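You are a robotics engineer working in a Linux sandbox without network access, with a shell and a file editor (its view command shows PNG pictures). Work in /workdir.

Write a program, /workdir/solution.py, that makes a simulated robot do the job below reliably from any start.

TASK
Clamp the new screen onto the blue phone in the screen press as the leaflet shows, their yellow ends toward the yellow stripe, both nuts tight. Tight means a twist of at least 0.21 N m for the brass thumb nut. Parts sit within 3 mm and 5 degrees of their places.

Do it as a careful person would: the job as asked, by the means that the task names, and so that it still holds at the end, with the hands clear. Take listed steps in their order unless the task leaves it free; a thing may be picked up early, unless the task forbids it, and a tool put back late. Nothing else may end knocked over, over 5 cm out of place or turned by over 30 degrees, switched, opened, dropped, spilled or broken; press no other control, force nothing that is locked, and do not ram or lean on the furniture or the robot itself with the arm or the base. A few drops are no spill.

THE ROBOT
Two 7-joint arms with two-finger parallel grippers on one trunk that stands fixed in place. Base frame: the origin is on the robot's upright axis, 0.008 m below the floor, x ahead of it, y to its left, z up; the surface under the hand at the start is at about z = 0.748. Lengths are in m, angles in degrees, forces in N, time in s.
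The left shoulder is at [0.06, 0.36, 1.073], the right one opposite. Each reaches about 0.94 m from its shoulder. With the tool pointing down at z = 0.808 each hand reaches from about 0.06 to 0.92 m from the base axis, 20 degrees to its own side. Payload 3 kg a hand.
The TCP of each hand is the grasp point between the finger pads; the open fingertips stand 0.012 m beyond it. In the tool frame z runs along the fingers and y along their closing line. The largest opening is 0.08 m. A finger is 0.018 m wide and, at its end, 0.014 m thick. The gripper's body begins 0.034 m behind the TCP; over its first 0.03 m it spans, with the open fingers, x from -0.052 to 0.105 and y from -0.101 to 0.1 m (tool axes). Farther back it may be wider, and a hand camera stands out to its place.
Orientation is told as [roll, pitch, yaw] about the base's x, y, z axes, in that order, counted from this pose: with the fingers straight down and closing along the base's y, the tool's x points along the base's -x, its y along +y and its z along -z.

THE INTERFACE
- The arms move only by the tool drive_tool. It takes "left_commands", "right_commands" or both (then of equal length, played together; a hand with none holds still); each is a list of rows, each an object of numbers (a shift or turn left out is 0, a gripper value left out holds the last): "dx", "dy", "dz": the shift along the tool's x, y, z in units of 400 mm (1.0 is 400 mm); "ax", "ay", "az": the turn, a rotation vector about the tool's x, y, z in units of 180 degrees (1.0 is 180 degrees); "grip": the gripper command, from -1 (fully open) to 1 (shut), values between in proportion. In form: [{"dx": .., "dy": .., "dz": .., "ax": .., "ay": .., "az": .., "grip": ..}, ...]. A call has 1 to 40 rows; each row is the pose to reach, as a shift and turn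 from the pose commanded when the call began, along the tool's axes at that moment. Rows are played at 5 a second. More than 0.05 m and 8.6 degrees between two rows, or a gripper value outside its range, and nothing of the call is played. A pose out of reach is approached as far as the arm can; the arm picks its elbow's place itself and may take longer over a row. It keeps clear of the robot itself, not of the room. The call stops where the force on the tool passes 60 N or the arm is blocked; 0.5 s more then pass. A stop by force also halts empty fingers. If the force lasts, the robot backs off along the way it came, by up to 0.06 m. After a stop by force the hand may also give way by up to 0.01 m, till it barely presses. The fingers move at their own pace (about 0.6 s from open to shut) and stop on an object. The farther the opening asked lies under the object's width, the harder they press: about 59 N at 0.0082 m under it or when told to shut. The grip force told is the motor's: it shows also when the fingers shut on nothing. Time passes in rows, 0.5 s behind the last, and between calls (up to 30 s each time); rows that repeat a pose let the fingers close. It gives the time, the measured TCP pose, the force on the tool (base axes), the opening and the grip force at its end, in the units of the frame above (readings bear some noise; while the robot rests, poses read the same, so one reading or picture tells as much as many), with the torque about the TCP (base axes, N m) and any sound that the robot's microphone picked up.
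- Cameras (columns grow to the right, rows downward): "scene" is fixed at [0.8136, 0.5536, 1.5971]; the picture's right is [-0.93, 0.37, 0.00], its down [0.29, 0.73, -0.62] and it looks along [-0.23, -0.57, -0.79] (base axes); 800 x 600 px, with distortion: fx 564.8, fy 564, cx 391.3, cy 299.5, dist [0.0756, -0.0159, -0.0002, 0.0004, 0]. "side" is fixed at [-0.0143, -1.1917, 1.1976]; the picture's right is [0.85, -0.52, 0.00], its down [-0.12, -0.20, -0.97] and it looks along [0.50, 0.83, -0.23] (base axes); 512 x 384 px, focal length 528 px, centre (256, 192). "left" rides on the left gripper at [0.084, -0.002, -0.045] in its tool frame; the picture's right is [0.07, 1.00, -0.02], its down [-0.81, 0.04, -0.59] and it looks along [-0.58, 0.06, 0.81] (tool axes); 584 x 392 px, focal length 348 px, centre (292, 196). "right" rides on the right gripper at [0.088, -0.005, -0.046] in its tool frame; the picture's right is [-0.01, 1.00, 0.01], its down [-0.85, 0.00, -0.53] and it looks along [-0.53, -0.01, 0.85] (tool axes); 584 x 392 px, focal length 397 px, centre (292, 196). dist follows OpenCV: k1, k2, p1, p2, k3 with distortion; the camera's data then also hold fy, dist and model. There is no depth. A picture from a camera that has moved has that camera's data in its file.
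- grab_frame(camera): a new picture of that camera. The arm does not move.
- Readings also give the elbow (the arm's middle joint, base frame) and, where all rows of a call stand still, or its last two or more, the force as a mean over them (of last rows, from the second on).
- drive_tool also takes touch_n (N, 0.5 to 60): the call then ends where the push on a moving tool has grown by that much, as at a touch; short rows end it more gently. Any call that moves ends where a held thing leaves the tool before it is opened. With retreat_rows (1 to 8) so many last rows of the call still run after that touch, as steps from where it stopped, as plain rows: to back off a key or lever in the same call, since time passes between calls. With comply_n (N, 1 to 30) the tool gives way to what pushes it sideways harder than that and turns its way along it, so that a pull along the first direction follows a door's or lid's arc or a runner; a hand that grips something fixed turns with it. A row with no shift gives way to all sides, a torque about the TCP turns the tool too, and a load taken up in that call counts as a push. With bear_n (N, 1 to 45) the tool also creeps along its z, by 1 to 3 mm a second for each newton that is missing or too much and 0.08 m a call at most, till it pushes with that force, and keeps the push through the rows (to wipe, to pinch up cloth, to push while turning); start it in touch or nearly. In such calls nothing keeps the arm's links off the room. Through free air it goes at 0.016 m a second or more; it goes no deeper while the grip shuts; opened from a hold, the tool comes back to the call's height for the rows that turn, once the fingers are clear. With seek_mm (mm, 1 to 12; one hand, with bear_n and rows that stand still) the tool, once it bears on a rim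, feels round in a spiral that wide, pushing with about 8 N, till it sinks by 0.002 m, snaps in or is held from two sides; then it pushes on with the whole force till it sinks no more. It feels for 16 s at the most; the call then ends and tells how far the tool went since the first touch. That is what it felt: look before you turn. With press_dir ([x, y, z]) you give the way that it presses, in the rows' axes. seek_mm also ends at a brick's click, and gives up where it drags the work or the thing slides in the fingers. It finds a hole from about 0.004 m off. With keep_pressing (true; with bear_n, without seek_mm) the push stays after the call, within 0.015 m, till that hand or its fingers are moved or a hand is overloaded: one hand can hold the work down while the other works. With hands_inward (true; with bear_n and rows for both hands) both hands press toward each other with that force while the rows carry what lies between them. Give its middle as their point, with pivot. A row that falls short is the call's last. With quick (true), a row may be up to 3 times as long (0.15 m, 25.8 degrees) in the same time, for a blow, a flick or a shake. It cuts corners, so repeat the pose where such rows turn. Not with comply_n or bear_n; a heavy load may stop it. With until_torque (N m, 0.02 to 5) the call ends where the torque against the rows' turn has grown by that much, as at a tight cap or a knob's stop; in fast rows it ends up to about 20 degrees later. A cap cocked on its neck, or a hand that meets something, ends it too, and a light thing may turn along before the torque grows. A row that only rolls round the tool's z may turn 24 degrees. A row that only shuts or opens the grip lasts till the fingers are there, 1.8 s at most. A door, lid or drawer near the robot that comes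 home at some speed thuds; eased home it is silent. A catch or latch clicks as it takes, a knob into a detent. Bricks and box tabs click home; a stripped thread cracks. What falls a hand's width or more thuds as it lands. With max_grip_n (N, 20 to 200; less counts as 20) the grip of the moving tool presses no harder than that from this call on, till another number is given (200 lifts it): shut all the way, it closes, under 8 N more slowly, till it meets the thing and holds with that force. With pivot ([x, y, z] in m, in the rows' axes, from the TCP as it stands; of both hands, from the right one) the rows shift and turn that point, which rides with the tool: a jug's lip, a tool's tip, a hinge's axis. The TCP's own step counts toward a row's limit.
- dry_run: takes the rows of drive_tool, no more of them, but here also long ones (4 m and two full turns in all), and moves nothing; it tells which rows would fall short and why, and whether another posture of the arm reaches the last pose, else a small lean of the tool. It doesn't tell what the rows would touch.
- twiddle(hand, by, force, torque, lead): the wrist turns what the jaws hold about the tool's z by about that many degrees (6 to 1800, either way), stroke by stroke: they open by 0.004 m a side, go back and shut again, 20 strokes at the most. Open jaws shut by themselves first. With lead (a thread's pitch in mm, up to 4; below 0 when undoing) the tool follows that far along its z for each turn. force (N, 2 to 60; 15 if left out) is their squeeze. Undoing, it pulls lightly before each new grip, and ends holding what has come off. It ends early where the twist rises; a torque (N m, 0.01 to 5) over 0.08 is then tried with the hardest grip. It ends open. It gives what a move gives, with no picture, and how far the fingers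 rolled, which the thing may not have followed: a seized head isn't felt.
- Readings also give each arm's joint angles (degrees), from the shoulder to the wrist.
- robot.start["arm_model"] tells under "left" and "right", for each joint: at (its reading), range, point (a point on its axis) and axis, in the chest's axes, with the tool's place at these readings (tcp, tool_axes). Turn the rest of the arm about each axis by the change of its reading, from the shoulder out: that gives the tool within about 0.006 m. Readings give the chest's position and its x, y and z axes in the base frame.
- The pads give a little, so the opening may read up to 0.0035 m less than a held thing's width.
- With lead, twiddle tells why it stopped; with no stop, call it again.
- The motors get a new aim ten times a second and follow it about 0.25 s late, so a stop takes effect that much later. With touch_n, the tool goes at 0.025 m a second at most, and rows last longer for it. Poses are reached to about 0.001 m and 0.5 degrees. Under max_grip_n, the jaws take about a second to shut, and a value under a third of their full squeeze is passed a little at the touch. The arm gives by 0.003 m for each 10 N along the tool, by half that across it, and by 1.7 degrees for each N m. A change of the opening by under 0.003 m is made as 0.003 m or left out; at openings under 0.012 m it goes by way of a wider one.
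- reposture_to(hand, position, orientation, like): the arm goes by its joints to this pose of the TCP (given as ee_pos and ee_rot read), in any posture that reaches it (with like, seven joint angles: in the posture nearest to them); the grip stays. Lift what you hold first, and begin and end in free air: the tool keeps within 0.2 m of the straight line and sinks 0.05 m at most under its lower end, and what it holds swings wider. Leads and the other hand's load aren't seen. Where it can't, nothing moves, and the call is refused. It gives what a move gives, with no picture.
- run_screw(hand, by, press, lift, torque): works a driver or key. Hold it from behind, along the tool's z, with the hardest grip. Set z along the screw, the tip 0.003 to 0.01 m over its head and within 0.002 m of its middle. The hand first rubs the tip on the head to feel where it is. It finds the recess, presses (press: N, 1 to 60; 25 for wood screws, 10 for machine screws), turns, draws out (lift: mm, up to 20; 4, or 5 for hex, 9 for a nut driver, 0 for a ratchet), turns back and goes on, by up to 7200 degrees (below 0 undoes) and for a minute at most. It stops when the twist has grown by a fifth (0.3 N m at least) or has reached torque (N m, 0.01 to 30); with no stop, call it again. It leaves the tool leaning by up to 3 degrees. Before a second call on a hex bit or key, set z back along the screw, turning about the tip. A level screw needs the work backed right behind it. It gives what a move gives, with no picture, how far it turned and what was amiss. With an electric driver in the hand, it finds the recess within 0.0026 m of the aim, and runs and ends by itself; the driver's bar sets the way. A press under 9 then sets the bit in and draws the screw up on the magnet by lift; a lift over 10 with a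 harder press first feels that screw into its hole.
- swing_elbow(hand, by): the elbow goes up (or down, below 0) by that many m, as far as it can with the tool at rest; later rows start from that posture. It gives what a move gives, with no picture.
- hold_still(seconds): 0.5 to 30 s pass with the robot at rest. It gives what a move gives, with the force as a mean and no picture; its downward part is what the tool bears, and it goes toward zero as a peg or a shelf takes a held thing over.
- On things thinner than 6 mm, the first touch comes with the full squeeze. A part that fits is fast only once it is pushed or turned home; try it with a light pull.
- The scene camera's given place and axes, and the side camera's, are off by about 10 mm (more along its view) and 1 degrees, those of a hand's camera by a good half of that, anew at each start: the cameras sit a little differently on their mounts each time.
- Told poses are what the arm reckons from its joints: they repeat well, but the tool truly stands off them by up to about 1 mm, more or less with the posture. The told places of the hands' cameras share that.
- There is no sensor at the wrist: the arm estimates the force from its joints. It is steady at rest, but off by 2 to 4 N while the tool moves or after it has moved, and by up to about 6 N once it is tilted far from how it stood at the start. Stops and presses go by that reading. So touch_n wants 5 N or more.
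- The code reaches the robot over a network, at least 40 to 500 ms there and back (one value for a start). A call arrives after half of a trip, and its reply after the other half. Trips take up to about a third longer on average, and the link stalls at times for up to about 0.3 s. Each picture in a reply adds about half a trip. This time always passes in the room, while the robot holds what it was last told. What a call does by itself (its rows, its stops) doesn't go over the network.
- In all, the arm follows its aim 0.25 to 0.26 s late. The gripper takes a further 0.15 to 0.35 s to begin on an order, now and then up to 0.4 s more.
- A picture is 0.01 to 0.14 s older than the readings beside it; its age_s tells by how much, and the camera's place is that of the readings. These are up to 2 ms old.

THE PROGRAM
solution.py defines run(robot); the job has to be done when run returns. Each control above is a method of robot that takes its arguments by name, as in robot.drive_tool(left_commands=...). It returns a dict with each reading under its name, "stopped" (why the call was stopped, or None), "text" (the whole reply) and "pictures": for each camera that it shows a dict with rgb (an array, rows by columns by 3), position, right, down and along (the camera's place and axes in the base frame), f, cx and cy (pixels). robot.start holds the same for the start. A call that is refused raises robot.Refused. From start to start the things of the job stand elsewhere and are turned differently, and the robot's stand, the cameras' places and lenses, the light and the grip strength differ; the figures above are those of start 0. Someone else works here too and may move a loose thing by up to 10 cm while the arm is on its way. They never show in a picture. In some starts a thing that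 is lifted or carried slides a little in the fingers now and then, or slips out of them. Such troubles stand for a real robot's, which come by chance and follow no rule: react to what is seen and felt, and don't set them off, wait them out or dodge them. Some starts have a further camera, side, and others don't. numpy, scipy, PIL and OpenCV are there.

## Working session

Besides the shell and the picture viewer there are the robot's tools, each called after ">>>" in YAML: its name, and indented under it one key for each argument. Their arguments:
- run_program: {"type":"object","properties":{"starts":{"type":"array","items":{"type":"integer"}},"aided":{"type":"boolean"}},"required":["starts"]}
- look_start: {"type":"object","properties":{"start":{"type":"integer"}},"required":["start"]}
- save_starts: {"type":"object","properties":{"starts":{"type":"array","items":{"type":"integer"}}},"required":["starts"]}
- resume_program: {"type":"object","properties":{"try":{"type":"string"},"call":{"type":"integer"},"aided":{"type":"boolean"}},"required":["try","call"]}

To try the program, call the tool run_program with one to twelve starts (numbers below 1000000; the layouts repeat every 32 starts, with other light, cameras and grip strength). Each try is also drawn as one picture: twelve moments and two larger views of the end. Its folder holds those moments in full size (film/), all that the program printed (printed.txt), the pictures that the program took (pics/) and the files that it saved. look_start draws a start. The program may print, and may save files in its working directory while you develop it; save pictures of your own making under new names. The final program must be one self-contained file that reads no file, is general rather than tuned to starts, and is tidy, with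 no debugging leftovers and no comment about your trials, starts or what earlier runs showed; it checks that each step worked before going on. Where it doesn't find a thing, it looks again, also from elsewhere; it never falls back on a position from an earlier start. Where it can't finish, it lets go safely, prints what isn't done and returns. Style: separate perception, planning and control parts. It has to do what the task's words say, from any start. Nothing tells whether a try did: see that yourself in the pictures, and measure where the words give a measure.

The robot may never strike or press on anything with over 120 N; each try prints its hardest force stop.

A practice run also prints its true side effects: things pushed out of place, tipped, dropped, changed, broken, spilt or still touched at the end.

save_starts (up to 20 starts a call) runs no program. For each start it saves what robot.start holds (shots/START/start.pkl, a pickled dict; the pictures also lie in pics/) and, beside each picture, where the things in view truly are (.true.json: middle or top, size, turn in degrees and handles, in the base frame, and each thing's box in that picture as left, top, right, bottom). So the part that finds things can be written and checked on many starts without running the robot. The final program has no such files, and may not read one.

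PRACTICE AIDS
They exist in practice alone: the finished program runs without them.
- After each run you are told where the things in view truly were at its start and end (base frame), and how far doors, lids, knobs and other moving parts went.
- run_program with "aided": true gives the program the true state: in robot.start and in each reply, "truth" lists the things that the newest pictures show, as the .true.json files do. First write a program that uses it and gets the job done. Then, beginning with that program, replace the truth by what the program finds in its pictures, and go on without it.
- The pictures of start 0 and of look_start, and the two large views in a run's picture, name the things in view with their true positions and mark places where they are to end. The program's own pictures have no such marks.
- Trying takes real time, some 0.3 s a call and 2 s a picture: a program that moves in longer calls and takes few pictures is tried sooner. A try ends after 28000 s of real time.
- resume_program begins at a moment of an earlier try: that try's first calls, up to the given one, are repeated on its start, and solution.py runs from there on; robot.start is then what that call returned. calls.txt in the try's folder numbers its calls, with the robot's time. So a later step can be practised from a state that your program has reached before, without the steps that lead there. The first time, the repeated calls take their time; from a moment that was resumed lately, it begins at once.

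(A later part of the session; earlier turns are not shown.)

```bash
cd /workdir && cat src/20_vision.py
```

```text
# =============================================================================
# Perception: cameras and the fitting of shapes to pictures
# =============================================================================

def finger_solids(opening):
    """Tips and shanks of both fingers, as convex pieces in the tool frame."""
    tip = [(x, y, z) for x in (-9, 9) for y in (0, 14) for z in (-7, 12)]
    shank = [(x, y, z) for x in (-10.5, 10.5)
             for y, z in ((5, -7), (14, 5), (26, -18), (26, -34), (12, -34))]
    return [(np.array(piece) * MM + (0, opening / 2, 0)) * (1, side, 1)
            for piece in (tip, shank) for side in (-1, 1)]


def told_camera_pose(picture):
    axes = np.column_stack([picture["right"], picture["down"], picture["along"]])
    pose = shift(*picture["position"])
    pose[:3, :3] = Rotation.from_matrix(axes).as_matrix()
    return pose


class HandCamera:
    """A camera's told mount, and how far the camera and its arm truly stand off."""

    def __init__(self, picture, tool):
        self.told_mount = inv(tool) @ told_camera_pose(picture)
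        self.mount_error = np.eye(4)
        self.arm_error = np.eye(4)

    @property
    def mount(self):
        return self.told_mount @ self.mount_error


def ridges(grey):
    return cv2.morphologyEx(grey, cv2.MORPH_BLACKHAT, np.ones((5, 5), np.uint8))


def without_print(grey):
    return cv2.morphologyEx(cv2.blur(grey, (3, 3)), cv2.MORPH_CLOSE, np.ones((7, 7), np.uint8))


CHANNELS = {
    "red": lambda r, g, b: 150 * (r - g) / (r + g + 30),
    "brass": lambda r, g, b: 120 * (r - b) / (r + b + 30),
    "blue": lambda r, g, b: 150 * (b - g) / (b + g + 30),
    "yellow": lambda r, g, b: 0.25 * (r + g) - 0.5 * b,
    "white": lambda r, g, b: 0.5 * (r + b),
    "light": lambda r, g, b: 0.5 * (r + g),
    "dark": lambda r, g, b: -np.maximum(r, g),
    "line": lambda r, g, b: ridges((r + g + b) / 3),
    "paper": lambda r, g, b: without_print(2 * r - g),
}


class View:
    """One picture of a hand camera."""

    def __init__(self, picture, camera, opening):
        self.rgb = np.asarray(picture["rgb"], np.uint8)
        self.camera, self.opening = camera, opening
        self.told = told_camera_pose(picture)
        self.focal = np.array([picture["f"], picture.get("fy", picture["f"])])
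        self.centre = np.array([picture["cx"], picture["cy"]]) - 0.5
        self.channels = {}

    @property
    def pose(self):
        return self.camera.arm_error @ self.told @ self.camera.mount_error

    def channel(self, name):
        if name not in self.channels:
            self.channels[name] = CHANNELS[name](*cv2.split(self.rgb.astype(np.float32)))
        return self.channels[name]

    def pixels(self, points):
        """Where points in the camera's own frame show."""
        return points[..., :2] / np.maximum(points[..., 2:], 0.005) * self.focal + self.centre

    def project(self, points):
        return self.pixels(carry(inv(self.pose), points))

    def cast(self, pixels, z):
        """Where the rays through these pixels meet the level z."""
        pose = self.pose
        rays = np.c_[(pixels - self.centre) / self.focal, np.ones(len(pixels))] @ pose[:3, :3].T
        return place_of(pose) + rays * (z - pose[2, 3]) / np.minimum(rays[:, 2:], -0.01)

    def shows(self, pixels):
        """Which pixels lie in the picture and beside the hand's own fingers."""
        height, width = self.rgb.shape[:2]
        shown = ((pixels > 3) & (pixels < (width - 4, height - 4))).all(axis=1)
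        to_camera = inv(self.camera.mount)
        for solid in finger_solids(self.opening):
            shown &= ~covered(pixels, self.pixels(carry(to_camera, solid)), 6)
        return shown

    def shows_point(self, point):
        return self.shows(self.project(point[None]))[0]

    def outlines(self, thing):
        """The pixel outline of each convex piece of a thing."""
        images = [self.project(carry(thing.model, solid)) for solid in thing.shape.solids]
        return [cv2.convexHull(image.astype(np.float32))[:, 0] for image in images]


def hull_of(pixels):
    """Indices of the convex hull's corners, and the outward normal of each side."""
    order = cv2.convexHull(pixels.astype(np.float32), returnPoints=False)[:, 0]
    sides = unit(pixels[np.roll(order, -1)] - pixels[order])
    return order, np.c_[sides[:, 1], -sides[:, 0]]


def covered(pixels, corners, margin=0.0):
    """Which pixels lie within a margin of the convex hull of these corners."""
    order, normals = hull_of(corners)
    return (pixels @ normals.T - dot(corners[order], normals) <= margin).all(axis=1)


def silhouette(view, shape, to_camera, spacing=4.0):
    """Model points along the shape's outline in a view, with outward pixel normals."""
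    images = [view.pixels(carry(to_camera, solid)) for solid in shape.solids]
    all_points, all_normals = [], []
    for solid, image in zip(shape.solids, images):
        order, normals = hull_of(image)
        following = np.roll(order, -1)
        lengths = norm(image[following] - image[order], axis=1)
        ends = np.cumsum(lengths)
        count = int(np.clip(ends[-1] / spacing, 36, 120))
        steps = (np.arange(count) + 0.5) * ends[-1] / count
        side = np.searchsorted(ends, steps)
        share = ((ends[side] - steps) / np.maximum(lengths[side], 1e-9))[:, None]
        points = solid[order[side]] * share + solid[following[side]] * (1 - share)
        outside = view.pixels(carry(to_camera, points)) + 2 * normals[side]
        free = np.ones(count, bool)
        for other in images:
            if other is not image:
                free &= ~covered(outside, other)
        all_points.append(points[free])
        all_normals.append(normals[side][free])
    return np.vstack(all_points), np.vstack(all_normals)


def expected_edges(view, shape, to_camera):
    """Yield (channel, model points, outward pixel normals) for the edges in view."""
    if shape.channel:
        yield (shape.channel, *silhouette(view, shape, to_camera))
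    for mark in shape.marks:
        points = carry(to_camera, mark.points)
        if mark.facing * dot(unit(points.mean(axis=0)), unit(to_camera[:3, 2])) < -0.25:
            ahead = carry(to_camera, mark.points + 0.1 * MM * mark.tangents)
            along = unit(view.pixels(ahead) - view.pixels(points))
            yield mark.channel, mark.points, np.c_[-along[:, 1], along[:, 0]]


def search_edges(view, channel, pixels, normals, reach):
    """How far along each normal the best edge lies, and whether there is one."""
    steps = np.arange(-reach - 2.5, reach + 2.6, 0.5)
    lines = (pixels[:, None] + normals[:, None] * steps[:, None]).astype(np.float32)
    profiles = cv2.remap(view.channel(channel), lines[..., 0], lines[..., 1],
                         cv2.INTER_LINEAR, borderMode=cv2.BORDER_REPLICATE)
    if channel == "line":
        strength = -8 * gaussian_filter1d(profiles, 1.7, axis=1, order=2)
    else:
        strength = -2 * gaussian_filter1d(profiles, 1.5, axis=1, order=1)
    before, here, after = strength[:, 3:-5], strength[:, 4:-4], strength[:, 5:-3]
    steps = steps[4:-4]
    peaks = (here > before) & (here >= after) & (here > 2.5)
    best = (peaks * here / (1 + (steps / reach) ** 2)).argmax(axis=1)
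    chosen = np.arange(len(best)), best
    bend = np.minimum(before[chosen] - 2 * here[chosen] + after[chosen], -1e-6)
    fraction = np.clip(0.25 * (before[chosen] - after[chosen]) / bend, -0.5, 0.5)
    return steps[best] + fraction, peaks[chosen]


class EdgeMatch:
    """The edges that a picture has near those expected of a shape."""

    def __init__(self, view, shape, to_camera, reach):
        self.view = view
        self.expected = self.shown = 0
        rows = [np.zeros((0, 7))]
        for channel, points, normals in expected_edges(view, shape, to_camera):
            pixels = view.pixels(carry(to_camera, points))
            shown = view.shows(pixels)
            self.expected += len(shown)
            self.shown += shown.sum()
            if shown.any():
                points, pixels, normals = points[shown], pixels[shown], normals[shown]
                offsets, found = search_edges(view, channel, pixels, normals, reach)
                rows.append(np.c_[points, pixels + normals * offsets[:, None], normals][found])
        self.points, self.edges, self.normals = np.split(np.vstack(rows), [3, 5], axis=1)

    def misses(self, to_camera):
        return dot(self.view.pixels(carry(to_camera, self.points)) - self.edges, self.normals)

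    def hits(self, to_camera, tolerance=1.2):
        return (abs(self.misses(to_camera)) < tolerance).sum()


def fit_edges(shape, views, placements, spread, reaches, start=None):
    """Find the parameters at which a shape's edges lie on those of the pictures.

    placements(parameters) gives the map from the shape to each view's camera.
    The parameters are expected within their spread of zero. Each reach (in
    pixels) is one round of edge search and robust Gauss-Newton steps. Returns
    the parameters and, per view, the counts of edge points hit, shown and in all.
    """
    spread = np.asarray(spread, float)
    values = np.zeros(len(spread)) if start is None else np.array(start, float)

    def misses(matches, values):
        return np.concatenate([m.misses(p) for m, p in zip(matches, placements(values))])

    for reach in reaches:
        matches = [EdgeMatch(v, shape, p, reach) for v, p in zip(views, placements(values))]
        miss = misses(matches, values)
        slopes = np.column_stack([(misses(matches, values + 1e-3 * nudge) - miss) / 1e-3
                                  for nudge in np.diag(spread)])
        step = np.zeros(len(spread))
        for width in np.array([1, 0.5, 0.25, 0.25]) * reach:
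            weighted = slopes.T / (1 + ((miss + slopes @ step) / width) ** 2)
            step = -np.linalg.solve(weighted @ slopes + np.eye(len(spread)),
                                    weighted @ miss + values / spread)
        values = values + step * spread
    counts = [(m.hits(p), m.shown, m.expected) for m, p in zip(matches, placements(values))]
    return values, np.array(counts, float)


# How far a fit may move a thing: x, y, z (mm), turns about x, y, z, and relative size.
LYING_FLAT = (15, 15, 0.5, 0, 0, 20, 0)
AT_ANY_HEIGHT = (15, 15, 10, 0, 0, 20, 0)
NEARLY_LEVEL = (15, 15, 10, 0.4, 0.4, 20, 0)
ANY_WAY = (15, 15, 15, 20, 20, 20, 0)
ON_ITS_AXIS = (0.3, 0.3, 10, 0, 0, 0, 0)
IN_THE_JAWS = (4, 0.5, 4, 0, 6, 1, 0)
SAGGING = (0, 0.5, 6, 0, 6, 1, 0)
OF_ANY_SIZE = (60, 60, 0, 0, 0, 6, 0.05)


def fit_thing(thing, views, spread=LYING_FLAT, reaches=(7, 4, 2, 2), least_shown=0.4, frame=None):
    """The thing, moved in the given frame to where the pictures show it best."""
    to_cameras = np.array([inv(view.pose) for view in views])
    frame = shift(*place_of(thing.pose)) if frame is None else frame
    is_round = thing.shape is NUT and abs(dot(frame[:3, 2], thing.pose[:3, 2])) > 0.95
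    free = [i for i in np.flatnonzero(spread) if not (i == 5 and is_round)]

    def moved(values):
        change = np.bincount(free, values, 7)
        return Thing(thing.shape, frame @ motion(change) @ inv(frame) @ thing.pose,
                     thing.scale * (1 + change[6]))

    values, counts = fit_edges(thing.shape, views, lambda values: to_cameras @ moved(values).model,
                               np.take(spread, free), reaches)
    hits, shown, expected = counts.T
    fit = moved(values)
    fit.support = hits.sum() / max(shown.sum(), least_shown * expected.max(), 1)
    return fit
```

```bash
cd /workdir && cat src/25_find.py src/27_parts.py src/28_bench.py
```

```text
# =============================================================================
# Perception: finding the things
# =============================================================================

def colour_masks(view, colour):
    """A strict and a lenient mask, or more, of the pixels of one colour."""
    r, g, b = cv2.split(cv2.GaussianBlur(view.rgb.astype(np.float32), (0, 0), 0.8))
    if colour == "red":
        return [(r - g > share * r + 4) & (r > b) for share in (0.4, 0.22)]
    if colour == "yellow":
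        return [(g - b > share * g + 4) & (g > 0.62 * r) & (r > 0.95 * g) for share in (0.5, 0.27)]
    if colour == "wood":
        return [(r - b > share * r + 4) & (g > 0.55 * r) & (r > g) for share in (0.4, 0.25)]
    if colour == "blue":
        return [(b - g > share * b + 3) & (b > r) for share in (0.25, 0.12)]
    return [g < share * np.median(g) for share in (0.35, 0.5, 0.65, 0.8)]


def painted(size, outlines):
    canvas = np.zeros(size, np.uint8)
    for outline in outlines:
        cv2.fillPoly(canvas, [np.round(outline).astype(np.int32)], 1)
    return canvas


def blobs(view, colour, known=()):
    """The pixel outlines of the patches of one colour, apart from things already known."""
    taken = painted(view.rgb.shape[:2], [line for thing in known for line in view.outlines(thing)])
    free = 1 - cv2.dilate(taken, np.ones((3, 3), np.uint8))
    for mask in colour_masks(view, colour):
        mask = cv2.morphologyEx(mask * free, cv2.MORPH_OPEN, np.ones((3, 3), np.uint8))
        for outline in cv2.findContours(mask, cv2.RETR_LIST, cv2.CHAIN_APPROX_NONE)[0]:
            if -cv2.contourArea(outline, oriented=True) >= 25:
                yield outline[:, 0].astype(float)


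def centre_of(blob):
    moments = cv2.moments(blob.astype(np.float32))
    return np.array([moments["m10"], moments["m01"]]) / moments["m00"]


@dataclass
class Patch:
    """The tightest rectangle round a blob that is cast onto a level."""
    middle: np.ndarray
    length: float
    width: float
    yaw: float
    area: float

    @classmethod
    def of(cls, points):
        flat = (points[:, :2] / MM).astype(np.float32)
        middle, (one, other), yaw = cv2.minAreaRect(flat)
        return cls(np.array(middle) * MM, max(one, other) * MM, min(one, other) * MM,
                   yaw + 90 * (other > one), cv2.contourArea(flat) * MM * MM)

    def pose(self, z, yaw=0.0):
        return shift(*self.middle, z) @ turn(z=self.yaw + yaw)


def press_guesses(view, z):
    """Presses suggested by a small yellow arrow that lies before a yellow stripe."""
    outlines = [view.cast(blob, z) for blob in blobs(view, "yellow")]
    patches = [Patch.of(outline) for outline in outlines]
    stripes = [p for p in patches if 30 * MM < p.length < 150 * MM and p.width < 17 * MM]
    for outline, patch in zip(outlines, patches):
        if 50 * MM * MM < patch.area < 260 * MM * MM and patch.length < 30 * MM:
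            arrow = outline[:, :2].mean(axis=0)
            for stripe in stripes:
                across = turn(z=stripe.yaw)[:2, 1]
                gap = dot(stripe.middle - arrow, across)
                scale = abs(gap) / ((STRIPE_X - ARROW_X) * MM)
                if 0.75 < scale < 1.3 and norm(stripe.middle - arrow) < 1.3 * abs(gap):
                    pose = shift(*arrow, z) @ turn(z=stripe.yaw + 90 * np.sign(gap))
                    yield Thing(PRESS, pose @ shift(x=-ARROW_X * MM * scale), scale)


def find_press(view, z):
    """The press as one view shows it if its plate lies at z, or None."""
    fits = [fit_thing(guess, [view], NEARLY_LEVEL, least_shown=0.6)
            for guess in press_guesses(view, z)]
    return max((fit for fit in fits if fit.support > 0.5), key=by_support, default=None)


def calibrate_on_press(views, z):
    """Find the press, and with it how the cameras truly sit; z is its rough height.

    Landmarks from single views give a first solution, which the edges of all
    views then refine. The cameras are corrected in place.
    """
    sightings = [(view, find_press(view, z)) for view in views]
    sightings = [(view, press) for view, press in sightings if press]
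    if not sightings:
        return None
    typical = np.median([press.middle for _, press in sightings], axis=0)
    first = min((press for _, press in sightings), key=lambda p: norm(p.middle - typical))
    sightings = [(v, p) for v, p in sightings if distance(p.pose, first.pose) < 0.08]
    views = [view for view, _ in sightings]
    cameras = list(dict.fromkeys(view.camera for view in views))
    level = shift(*place_of(first.pose)) @ turn(z=yaw_of(first.pose))
    spread = np.array([30, 30, 20, 10, 0.1] + [5, 5, 5, 0.6, 0.6, 0.6, 0.1, 0.1, 0.1] * len(cameras))

    def adopt(values):
        for camera, own in zip(cameras, values[5:].reshape(-1, 9)):
            camera.mount_error, camera.arm_error = motion(own[:6]), shift(*own[6:] * MM)
        return Thing(PRESS, level @ motion([*values[:3], 0, 0, values[3]]), 1 + values[4])

    def placements(values):
        model = adopt(values).model
        return [inv(view.pose) @ model for view in views]

    landmarks = np.array([(0, 0, 0), (ARROW_X, 0, 0), (STRIPE_X, 55, 0), (STRIPE_X, -55, 0)]) * MM
    seen = np.array([view.project(carry(press.model, landmarks)) for view, press in sightings])

    def landmark_misses(values):
        shown = [v.pixels(carry(p, landmarks)) for v, p in zip(views, placements(values))]
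        return np.r_[(shown - seen).ravel(), values / spread]

    rough = least_squares(landmark_misses, np.zeros(len(spread)), x_scale=spread, loss="soft_l1")
    values, counts = fit_edges(PRESS, views, placements, spread, (4, 2, 2), rough.x)
    press = adopt(values)
    press.support = counts[:, 0].sum() / counts[:, 1].sum()
    return press


def showing(views, point):
    """The views that show a point, or all of them if none does."""
    return [view for view in views if view.shows_point(point)] or views


def find_leaflet(views, press, bench_z):
    """The leaflet that leans back behind the press; a cautious stand-in if it isn't made out."""
    def behind_press(x, y, scale):
        foot = press.pose @ shift(x, y, bench_z - press.pose[2, 3])
        return Thing(LEAFLET, foot, scale)

    views = showing(views, press.middle)
    fits = [fit_thing(behind_press(x, y, 1), views, OF_ANY_SIZE, (30, 20, 10, 5, 3))
            for x in (-0.05, 0, 0.05) for y in (-0.065, -0.105)]
    return max((fit for fit in fits if fit.support > 0.45), key=by_support,
               default=behind_press(0, -0.07, 1.35))


def find_rest(views, riders, bench_z):
    """The rest, sought round the parts that lie on it."""
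    x, y, top = np.mean([place_of(rider.pose) for rider in riders], axis=0)
    height = (top - bench_z) / MM
    views = showing(views, np.array([x, y, top]))
    shifts = (0,) if len(riders) > 1 else (-0.045, 0.045)

    def best_fit(shapes, poses, reaches):
        fits = [fit_thing(Thing(shape, pose), views, reaches=reaches)
                for shape in shapes for pose in poses]
        return max(fits, key=by_support)

    poses = [shift(x, y, bench_z) @ turn(z=yaw_of(riders[0].pose) + yaw) @ shift(y=aside)
             for yaw in range(-45, 46, 15) for aside in shifts]
    rough = best_fit([rest_shape(111, 188, height)], poses, (20, 14, 8, 4, 3))
    shapes = [rest_shape(width, length, height)
              for width in (104, 108, 112, 116) for length in range(176, 205, 7)]
    return best_fit(shapes, [rough.pose], (8, 4, 2))


def overlaps(view, blob, sample, yaws):
    """Yield (overlap, pose) for the sample, turned by each yaw and centred on the blob."""
    centre = centre_of(blob)
    spot = view.cast(centre[None], sample.middle[2])[0]
    zoom = 40 / np.ptp(blob, axis=0).max()

    def close_up(outlines):
        return painted((80, 80), [(outline - centre) * zoom + 40 for outline in outlines])

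    wanted = close_up([blob])
    for yaw in yaws:
        pose = shift(*spot) @ turn(z=yaw) @ shift(*-sample.middle) @ sample.pose
        rows, columns = np.nonzero(close_up(view.outlines(sample.at(pose))))
        if not 0.5 < len(rows) / wanted.sum() < 2.4:
            return
        drift = (np.array([columns.mean(), rows.mean()]) - 40) / zoom
        pose = shift(*view.cast((centre - drift)[None], spot[2])[0] - spot) @ pose
        drawn = close_up(view.outlines(sample.at(pose)))
        yield (drawn & wanted).sum() / (drawn | wanted).sum(), pose


def best_poses(rated, count):
    return [pose for overlap, pose in sorted(rated, key=lambda r: -r[0])[:count] if overlap > 0.45]


def outline_guesses(view, blob, sample):
    """Poses, at the sample's height, whose silhouettes cover the blob best."""
    yaws = range(0, 360, 15) if sample.shape is STOP else (0,)
    return best_poses(overlaps(view, blob, sample, yaws), 3)


def tumbled_guesses(view, blob, sample):
    """The same for a small part that leans, or lies on any of its faces."""
    middle = shift(*sample.middle)
    for tilt in range(0, 181, 30):
        ways = range(0, 360, 45) if sample.shape is STOP and tilt % 180 else (0,)
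        tipped = [sample.at(middle @ turn(x=tilt) @ turn(z=way) @ inv(middle) @ sample.pose)
                  for way in ways]
        yield from best_poses((rated for thing in tipped
                               for rated in overlaps(view, blob, thing, range(0, 360, 20))), 3)


def slab_guesses(view, blob, sample):
    """Poses of a long slab that has the blob in its middle or at one of its ends."""
    length, width, height = sample.shape.size * sample.scale
    z = sample.pose[2, 3]
    patch = Patch.of(view.cast(blob, z + height / 2))
    if not (0.8 < patch.width / width < 1.5 and 0.5 < patch.length / length < 1.25):
        return []
    lacking = (length - patch.length) / 2
    ends = (-lacking, lacking) if lacking > 4 * MM else (0,)
    return [patch.pose(z) @ shift(x=end) for end in ends]


def yellow_end_guesses(view, blob, sample):
    """Poses of a phone or screen that has the blob as its yellow end."""
    mark = sample.shape.marks[0].points * sample.scale
    z = sample.pose[2, 3]
    patch = Patch.of(view.cast(blob, z + mark[0, 2]))
    if not (0.72 < patch.length / np.ptp(mark[:, 1]) < 1.25 and patch.width < 0.4 * patch.length):
        return []
    return [patch.pose(z, yaw) @ shift(x=-mark[:, 0].mean()) for yaw in (-90, 90)]


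CLUES = {STOP: ("red", outline_guesses), NUT: ("yellow", outline_guesses),
         BOTTLE_CAP: ("blue", outline_guesses), POT_LID: ("wood", outline_guesses),
         PAD: ("red", slab_guesses), BAR: ("black", slab_guesses),
         PHONE: ("yellow", yellow_end_guesses), SCREEN: ("yellow", yellow_end_guesses)}


def turn_from(thing, pose):
    """The angle between a thing and the nearest twin of a pose."""
    if thing.shape is NUT:
        return tilt_of(inv(pose) @ thing.pose)
    return min(angle_between(thing.pose, pose @ turn(z=twin)) for twin in thing.shape.twins)


def is_near(thing, pose, most_shift, most_turn):
    """Whether a thing lies at this pose; heights are seen less sharply."""
    offset = (thing.middle - thing.at(pose).middle) * (1, 1, 0.7)
    return norm(offset) < most_shift and turn_from(thing, pose) < most_turn


def by_support(thing):
    return thing.support


def distinct(things):
    """The best-confirmed of each group of things that lie in one place."""
    kept = []
    for thing in sorted(things, key=by_support, reverse=True):
        if all(distance(thing.pose, other.pose) > 0.65 * thing.shape.size[1] for other in kept):
            kept.append(thing)
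    return kept


def find_like(view, sample, spread=LYING_FLAT, least_support=0.72):
    """All things in a view that have the sample's shape, size and height."""
    colour, guesses = CLUES[sample.shape]
    fits = [fit_thing(sample.at(pose), [view], spread, least_shown=0.75)
            for blob in blobs(view, colour) for pose in guesses(view, blob, sample)]
    return distinct(fit for fit in fits if fit.support > least_support)


def fallen_guesses(views, sample, known, levels):
    """Yield poses for a part that lies anyhow, its middle on one of these levels."""
    colour, guesses = CLUES[sample.shape]
    found = [list(blobs(view, colour, known)) for view in views]
    centres = [np.array([centre_of(blob) for blob in own] + [(-99, -99)]) for own in found]
    for view, own in zip(views, found):
        for blob in own:
            if guesses is not outline_guesses:
                for z in levels[::6]:
                    yield from guesses(view, blob, sample.at(shift(z=z)))
                continue
            ray = np.vstack([view.cast(centre_of(blob)[None], z) for z in levels])
            misses = np.array([norm(other.project(ray)[:, None] - theirs, axis=2).min(axis=1)
                               for other, theirs in zip(views, centres)])
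            meeting = misses.clip(0, 12).sum(axis=0).argmin()
            if (misses[:, meeting] < 10).sum() > 1:
                level = shift(z=levels[meeting] - sample.size[2] / 2)
                yield from tumbled_guesses(view, blob, sample.at(level))


def best_fit_anyhow(things, views, last_pose):
    """The best of several guesses at a fallen part, or None; the less it tumbled, the likelier."""
    def fitted(thing, reaches):
        return fit_thing(thing, showing(views, thing.middle), ANY_WAY, reaches, least_shown=1.2)

    def merit(thing):
        return thing.support - 0.12 * turn_from(thing, last_pose) / 180

    rough = sorted((fitted(thing, (14, 7, 4)) for thing in things), key=merit)
    return max((fitted(thing, (6, 4, 2, 2)) for thing in rough[-10:]), key=merit, default=None)


ASLANT = 4.0    # a part that is tilted by less counts as lying flat


class Bench:
    """What is known of the workplace."""

    def __init__(self, press, views):
        self.press = press
        self.leaflet = find_leaflet(views, press, self.z)
        self.rest = None
        self.loose = []     # parts that lie about, and tall things
        self.fitted = []    # parts that have been seen in their seats
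        self.last_known = {}    # per shape, the part that was last taken or lost from sight
        for shape in (*TALL_THINGS, *KIT):
            self.note(views, shape)
        self.note_rest(views)

    @property
    def z(self):
        return self.level(-PLATE_HEIGHT)

    def level(self, height):
        """The z of a nominal height above the press plate."""
        return self.press.pose[2, 3] + height * MM * self.press.scale

    def seats(self, shape):
        """Where parts of this shape go; for a nut, where it rests on top of its thread."""
        places = {
            STOP: [(i * STOP_SEAT_X, j * STOP_SEAT_Y, 0, yaw)
                   for i, j, yaw in ((1, 1, 0), (-1, 1, 90), (-1, -1, 180), (1, -1, -90))],
            PHONE: [(0, 0, 0, 0)], SCREEN: [(0, 0, 8, 0)], PAD: [(0, 0, 11, 0)],
            BAR: [(0, 0, BOSS_TOP, 0)],
            NUT: [(x, 0, STUD_TOP - 4.3, 0) for x in (STUD_X, -STUD_X)]}[shape]
        return [self.press.pose @ shift(*np.multiply(place, MM * self.press.scale)) @ turn(z=yaw)
                for *place, yaw in places]

    def free_seats(self, shape):
        taken = [thing.pose for thing in self.fitted if thing.shape is shape]
        return [seat for seat in self.seats(shape) if all(distance(seat, t) > 0.02 for t in taken)]

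    def lying(self, shape):
        return [thing for thing in self.loose if thing.shape is shape]

    def lacking(self, shape):
        return len(self.free_seats(shape)) - len(self.lying(shape))

    @property
    def riders(self):
        """The parts that lie on the rest."""
        return [part for part in self.lying(SCREEN) + self.lying(PHONE)
                if part.pose[2, 3] > self.z + 0.01 and not self.is_over_press(part.middle)]

    def room(self, *without):
        things = [self.press, self.leaflet, Thing(WALL, self.leaflet.pose), self.rest,
                  *self.loose, *self.fitted]
        return Room([thing for thing in things if thing and thing not in without], self.z)

    def bears(self, pose):
        """Whether a part at this pose lies on the bench or squarely on the rest."""
        if pose[2, 3] < self.z + 4 * MM:
            return True
        return bool(self.rest) and all(abs(place_of(inv(self.rest.pose) @ pose)[:2]) < (0.02, 0.05))

    def is_over_press(self, point):
        x, y, _ = carry(inv(self.press.model), point)[0] / MM
        return abs(x) < 124.5 and abs(y) < 64

    def is_behind_leaflet(self, points):
        x, y, z = carry(inv(self.leaflet.model), points).T
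        width, depth, height = LEAFLET.size
        return ((abs(x) < width / 2) & (z < -y * height / depth)).any()

    def is_in_sight(self, view, thing):
        """Whether neither the leaflet nor the press stands between the camera and a thing."""
        ray = np.linspace(thing.middle, place_of(view.pose), 60)
        if self.is_behind_leaflet(ray):
            return False
        return ray[0, 2] > self.level(0) or not self.is_over_press(ray[ray[:, 2] < self.level(8)][-1])

    def sightings(self, view, shape):
        """The things of one shape that a view shows lying flat on the bench or the rest."""
        scale = 1 if shape in TALL_THINGS else self.press.scale
        heights = (REST_HEIGHT, 0) if shape in (PHONE, SCREEN) else (0,)
        spread = AT_ANY_HEIGHT if len(heights) > 1 else LYING_FLAT
        found = [thing for height in heights for thing in
                 find_like(view, Thing(shape, shift(z=self.z + height * MM * scale), scale), spread)]
        return [thing for thing in found if self.is_in_sight(view, thing)
                and all(distance(thing.pose, other.pose) > 0.03 for other in self.fitted)]

    def note(self, views, shape):
        """Take in what new views show of one shape; things that they don't show stay known."""
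        wanted = len(self.free_seats(shape)) if shape in KIT else 1
        found = distinct(thing for view in views for thing in self.sightings(view, shape))
        if shape in (PHONE, SCREEN):
            found = [replace(thing, pose=fit_thing(thing, showing(views, thing.middle), AT_ANY_HEIGHT).pose)
                     for thing in found]
        unseen = [old for old in self.lying(shape) if len(distinct(found + [old])) > len(found)]
        unseen.sort(key=lambda old: sum(view.shows_point(old.middle) for view in views))
        self.loose = [t for t in self.loose if t.shape is not shape] + (found + unseen)[:wanted]

    def note_fallen(self, views, shape):
        """Seek one lacking part in its seat, or lying anyhow on top of other things."""
        sample, known = Thing(shape, np.eye(4), self.press.scale), self.loose + self.fitted
        last = self.last_known.get(shape, sample.at(self.press.pose))
        levels = np.arange(self.z + 4 * MM, self.level(STUD_TOP + 10), 2 * MM)
        alike = [thing for thing in known if thing.shape in (STOP, PAD, NUT) and shape in (STOP, NUT)]
        poses = [*self.free_seats(shape), *fallen_guesses(views, sample, alike, levels),
                 *(shift(z=z - last.middle[2]) @ last.pose for z in levels[::6])]
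        guesses = [thing for thing in map(sample.at, poses) if not self.is_behind_leaflet(thing.middle)]
        part = best_fit_anyhow(guesses, views, last.pose)
        if part and part.support > 0.5 and all(
                distance(part.pose, other.pose) > 0.01 for other in known if other.shape is shape):
            self.add(part)

    def add(self, part):
        """Note a part that has been seen from several sides."""
        for seat in self.free_seats(part.shape):
            if is_near(part, seat, 2.8 * MM, 4.5):
                self.fitted.append(part.at(seat))
                return
        if tilt_of(part.pose) < ASLANT:
            level = shift(*part.middle) @ turn(z=yaw_of(part.pose))
            part = part.at(level @ shift(*-part.shape.middle * part.scale))
        self.loose.append(part)

    def note_rest(self, views):
        if self.riders:
            self.rest = find_rest(views, self.riders, self.z)

    def forget(self, thing):
        self.last_known[thing.shape] = thing
        self.loose = [other for other in self.loose if other is not thing]
        self.fitted = [other for other in self.fitted if other is not thing]

    def relocate(self, thing, pose):
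        """Note a loose thing's new pose; the rest takes along what lies on it."""
        moved, step = [thing], pose @ inv(thing.pose)
        if thing is self.rest:
            moved, self.rest = self.riders, thing.at(pose)
        self.loose = [t.at(step @ t.pose) if t in moved else t for t in self.loose]
```

```bash
cd /workdir && cat src/30_space.py
```

```text
# =============================================================================
# Planning: reach, room and routes
# =============================================================================

FULL_OPENING = 0.08
UPPER_ARM, FOREARM, WRIST_OFFSET, HAND_LENGTH = 0.3266, 0.3928, 0.088, 0.207
FOREARM_KINK = np.radians(12.13)    # between the forearm's axis and the elbow-wrist line


@dataclass
class Posture:
    """How an arm stands, elbow up, at each of several tool poses."""
    slack: np.ndarray       # how much farther the wrist could reach
    bend: np.ndarray        # the angle between forearm and tool
    roll: np.ndarray        # the last joint's angle
    wrist: np.ndarray
    forearm: np.ndarray


def shortfall(value, wanted):
    return np.clip(1 - value / wanted, 0, 1)


class Reach:
    """What one arm can reach, and how comfortably."""

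    def __init__(self, side, start):
        joints = start["arm_model"][side]
        self.side = side
        self.shoulder = np.add(start["chest position"], joints["point"][0])
        self.roll_middle = np.mean(joints["range"][6])
        self.roll_span = np.ptp(joints["range"][6]) / 2
        self.sense = 1 if side == "left" else -1
        self.resting = self.on_own_side(0.42, 0.42, 1.08, 22)
        self.missed = []        # poses that the arm set out for and did not get to

    def on_own_side(self, x, y, z, pitch):
        return tool_pose((x, y * self.sense, z)) @ turn(y=pitch)

    def posture(self, tools):
        fingers = tools[..., :3, 2]
        flange = place_of(tools) - HAND_LENGTH * fingers
        forearm = flange - self.shoulder
        for _ in range(5):
            outward = unit(forearm - fingers * dot(forearm, fingers)[..., None])
            wrist = flange - WRIST_OFFSET * outward
            span = norm(wrist - self.shoulder, axis=-1)
            line = unit(wrist - self.shoulder)
            cosine = (span ** 2 + FOREARM ** 2 - UPPER_ARM ** 2) / (2 * span * FOREARM)
            dip = np.arccos(np.clip(cosine, -1, 1)) + FOREARM_KINK
            above = unit(UP - line * line[..., 2:])
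            forearm = line * np.cos(dip)[..., None] - above * np.sin(dip)[..., None]
        bend = np.degrees(np.arctan2(dot(forearm, outward), dot(forearm, fingers)))
        spin = np.arctan2(-dot(outward, tools[..., :3, 1]), -dot(outward, tools[..., :3, 0]))
        roll = wrap(self.sense * np.degrees(spin), self.roll_middle)
        return Posture(UPPER_ARM + FOREARM - span, bend, roll, wrist, forearm)

    def strain(self, tools):
        """A cost that grows toward the arm's limits and is infinite beyond them."""
        posture = self.posture(tools)
        roll_left = self.roll_span - abs(posture.roll - self.roll_middle)
        idle_hand = place_of(self.resting)[:2] * (1, -1)
        apart = np.minimum(norm(posture.wrist[..., :2] - idle_hand, axis=-1),
                           norm(place_of(tools)[..., :2] - idle_hand, axis=-1))
        within = ((posture.slack > 4 * MM) & (posture.slack < 0.51) & (posture.bend > 16)
                  & (roll_left > 0) & (apart > 0.28))
        cost = (shortfall(posture.slack, 0.02) + 4 * shortfall(posture.bend, 38)
                + 2 * shortfall(roll_left, 14) + 6 * shortfall(apart, 0.42))
        for pose in self.missed:
            cost += 12 * shortfall(distance(tools, pose) / 0.15 + angle_between(tools, pose) / 40, 1)
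        return np.where(within, cost, np.inf)


def lattice(xs, ys, zs):
    return np.array(list(itertools.product(xs, ys, zs)), float) * MM


def finger_points(shut, opened):
    """Points on the fingers, over their travel between two openings."""
    travel = (opened - shut) / 2 / MM
    across = np.linspace(-9, 9, 5)
    finger = np.vstack([lattice(across, np.linspace(0, travel + 14, 6), (12, 6, 0)),
                        lattice(across * 1.15, (8, travel + 18), (-4,)),
                        lattice(across * 1.15, (10, travel + 22), (-11,)),
                        lattice(across * 1.15, (13, 20, travel + 26), (-18, -26))])
    finger[:, 1] += shut / 2
    return np.vstack([finger, finger * (1, -1, 1)])


def hand_points(mount):
    """Points on the gripper's body, its camera and the wrist's last link."""
    wide = np.linspace(-103, 103, 19)
    camera = carry(mount, lattice((-13, 0, 13), (-13, 0, 13), (0, -13, -26)))
    stalk = np.linspace((0.03, 0, -0.085), camera.mean(axis=0) + 6 * MM * UP, 5)
    return np.vstack([lattice((-19, -6, 6, 19), wide, (-34,)),
                      lattice((-22, 22), wide, (-48, -64)),
                      lattice((-26, 0, 26), wide[::3], (-100,)),
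                      lattice((-52, -38), (-18, -6, 6, 18), (-43, -56, -69, -82)),
                      lattice((-44, 0, 44), (-90, -44, 0, 44), (-105, -150)),
                      camera, stalk])


def forearm_points(tools, posture):
    """Points under the wrist and the forearm."""
    ball = np.vstack([at_height(circle(55, corners=8), -10), at_height(circle(33, corners=5), -45),
                      [(0, 0, -0.055)]])
    sideways = 0.07 * unit(np.cross(posture.forearm, tools[..., :3, 2]))
    centres = np.stack([posture.wrist - back * posture.forearm + side * sideways
                        for back in (-0.03, 0.05, 0.13) for side in (-1, 0, 1)], axis=-2)
    return (centres[..., None, :] + ball).reshape(*tools.shape[:-2], 9 * len(ball), 3)


def part_points(part):
    """Points all over a part, in its own frame and at its true size."""
    solids = part.shape.solids
    spokes = [np.linspace(solid, np.roll(solid, 1, axis=0), 12).reshape(-1, 3) for solid in solids]
    return np.unique(np.round(np.vstack(spokes) * part.scale / 0.004) * 0.004, axis=0)


def footprints(thing):
    """Yield (outline, top, extra margin) for the columns of space that a thing fills."""
    corners = carry(thing.model, thing.shape.corners)
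    if thing.shape is LEAFLET:
        foot, top = corners[::2], corners[1::2]
        for share in np.linspace(0, 1, 30):
            line = foot + share * (top - foot)
            yield np.vstack([line, top])[:, :2], line[0, 2] + 0.01, 4 * MM
    elif thing.shape in TALL_THINGS:
        yield circle(TALL_RADIUS, *thing.middle[:2]), corners[:, 2].min(), 2 * MM
        yield corners[:, :2], corners[:, 2].max(), 2 * MM
    else:
        for solid in thing.shape.solids:
            corners = carry(thing.model, solid)
            yield corners[:, :2], corners[:, 2].max(), 0.0


class Room:
    """Height maps of the bench, with every thing widened by one of three margins."""

    CORNER, CELLS = np.array([0.0, -0.95]), (1350, 1900)
    SNUG, SAFE, WIDE = 1.5 * MM, 6 * MM, 16 * MM

    def __init__(self, things, bench_z):
        columns = sorted((c for thing in things for c in footprints(thing)), key=lambda c: c[1])
        self.maps = {}
        for margin in (self.SNUG, self.SAFE, self.WIDE):
            heights = self.maps[margin] = np.full(self.CELLS, bench_z, np.float32)
            for outline, top, extra in columns:
                cells = np.round((outline - self.CORNER) / MM).astype(np.int32)
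                hull = cv2.convexHull(cells[:, ::-1].copy())
                cv2.fillConvexPoly(heights, hull, float(top))
                cv2.polylines(heights, [hull], True, float(top), int(2 * (margin + extra) / MM))

    def headroom(self, points, margin):
        """How far the lowest of each set of points stays above what lies under it."""
        cells = np.clip(((points[..., :2] - self.CORNER) / MM + 0.5).astype(int),
                        0, np.subtract(self.CELLS, 1))
        return (points[..., 2] - self.maps[margin][cells[..., 0], cells[..., 1]]).min(axis=-1)


def sweep(start, end, yaw_change=None):
    """Tool poses along a line, with lean and yaw changing evenly, a row's step apart."""
    (lean, yaw), (end_lean, end_yaw) = lean_and_yaw(start), lean_and_yaw(end)
    yaw_change = wrap(end_yaw - yaw, yaw_change or 0.0)
    count = int(max(distance(start, end) / 0.035,
                    np.hypot(norm(end_lean - lean), yaw_change) / 7.2)) + 1
    return [tool_pose(place_of(start) + share * (place_of(end) - place_of(start)),
                      lean + share * (end_lean - lean), yaw + share * yaw_change)
            for share in np.arange(1, count + 1) / count]


def spin_between(reach, roll, goal):
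    """The yaw change that takes the last joint to its angle at the goal, not through its stop."""
    return reach.sense * float(reach.posture(goal).roll - roll)


def is_roomy(room, reach, tools, body):
    """Whether hand, load and forearm are well clear of everything at these poses."""
    posture = reach.posture(tools)
    return ((room.headroom(carry(tools, body), room.WIDE) > 10 * MM)
            & (room.headroom(forearm_points(tools, posture), room.WIDE) > 5 * MM))


def plan_route(room, reach, start, roll, goal, body):
    """The lowest clear way: up, across and down, drawn in toward the shoulder if need be."""
    spin = spin_between(reach, roll, goal)
    lowest = min(start[2, 3], goal[2, 3])
    fallback = None
    for drawn_in, rise in itertools.product((0, 0.06, 0.14), (0, 0.03, 0.06, 0.1, 0.14, 0.19)):
        first, last = (shift(z=max(lowest + rise - pose[2, 3], 0)) @ pose for pose in (start, goal))
        across = np.array([first] + sweep(first, last, spin))
        inward = unit((reach.shoulder - place_of(across)) * (1, 1, 0))
        bow = np.sin(np.linspace(0, np.pi, len(across)))[:, None]
        across[:, :3, 3] += drawn_in * bow * inward
        halves = np.array([blend(a, b, 0.5) for a, b in zip(across, across[1:])])
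        posture = reach.posture(across)
        if is_roomy(room, reach, np.vstack([across[1:-1], halves]), body).all():
            if posture.slack.min() > 0 and posture.bend.min() > 8:
                return [*across, goal]
            fallback = fallback or [*across, goal]
    if fallback is None:
        raise Setback(f"the {reach.side} hand has no clear way")
    return fallback


def plan_viewpoint(room, reach, mount, target, range_, yaw, leeway=90):
    """The easiest tool pose, near this yaw, whose camera looks down on the target."""
    leans = [lean for lean in itertools.product(range(-40, 41, 10), repeat=2) if norm(lean) < 43]
    options = list(itertools.product(leans, range(-leeway, leeway + 1, 30), (0, 0.04, 0.09, 0.15)))
    tools = np.array([tool_pose((0, 0, 0), lean, yaw + aside) for lean, aside, _ in options])
    aside, farther = np.array([option[1:] for option in options]).T
    sights = tools @ mount @ turn(x=3)
    tools[:, :3, 3] = target - place_of(sights) - sights[:, :3, 2] * (range_ + farther)[:, None]
    slant = 180 - tilt_of(sights)
    cost = (reach.strain(tools) + (slant / 25) ** 2 + ((180 - tilt_of(tools)) / 40) ** 2
            + abs(aside) / 45 + farther / 0.03)
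    body = np.vstack([hand_points(mount), finger_points(FULL_OPENING, FULL_OPENING)])
    rays = np.linspace(target + 0.05 * UP, place_of(tools @ mount), 20, axis=1)
    cost[~is_roomy(room, reach, tools, body) | (room.headroom(rays, room.WIDE) < 0)] = np.inf
    if not np.isfinite(cost.min()):
        raise Setback(f"the {reach.side} hand has nowhere to look from")
    return tools[cost.argmin()]
```

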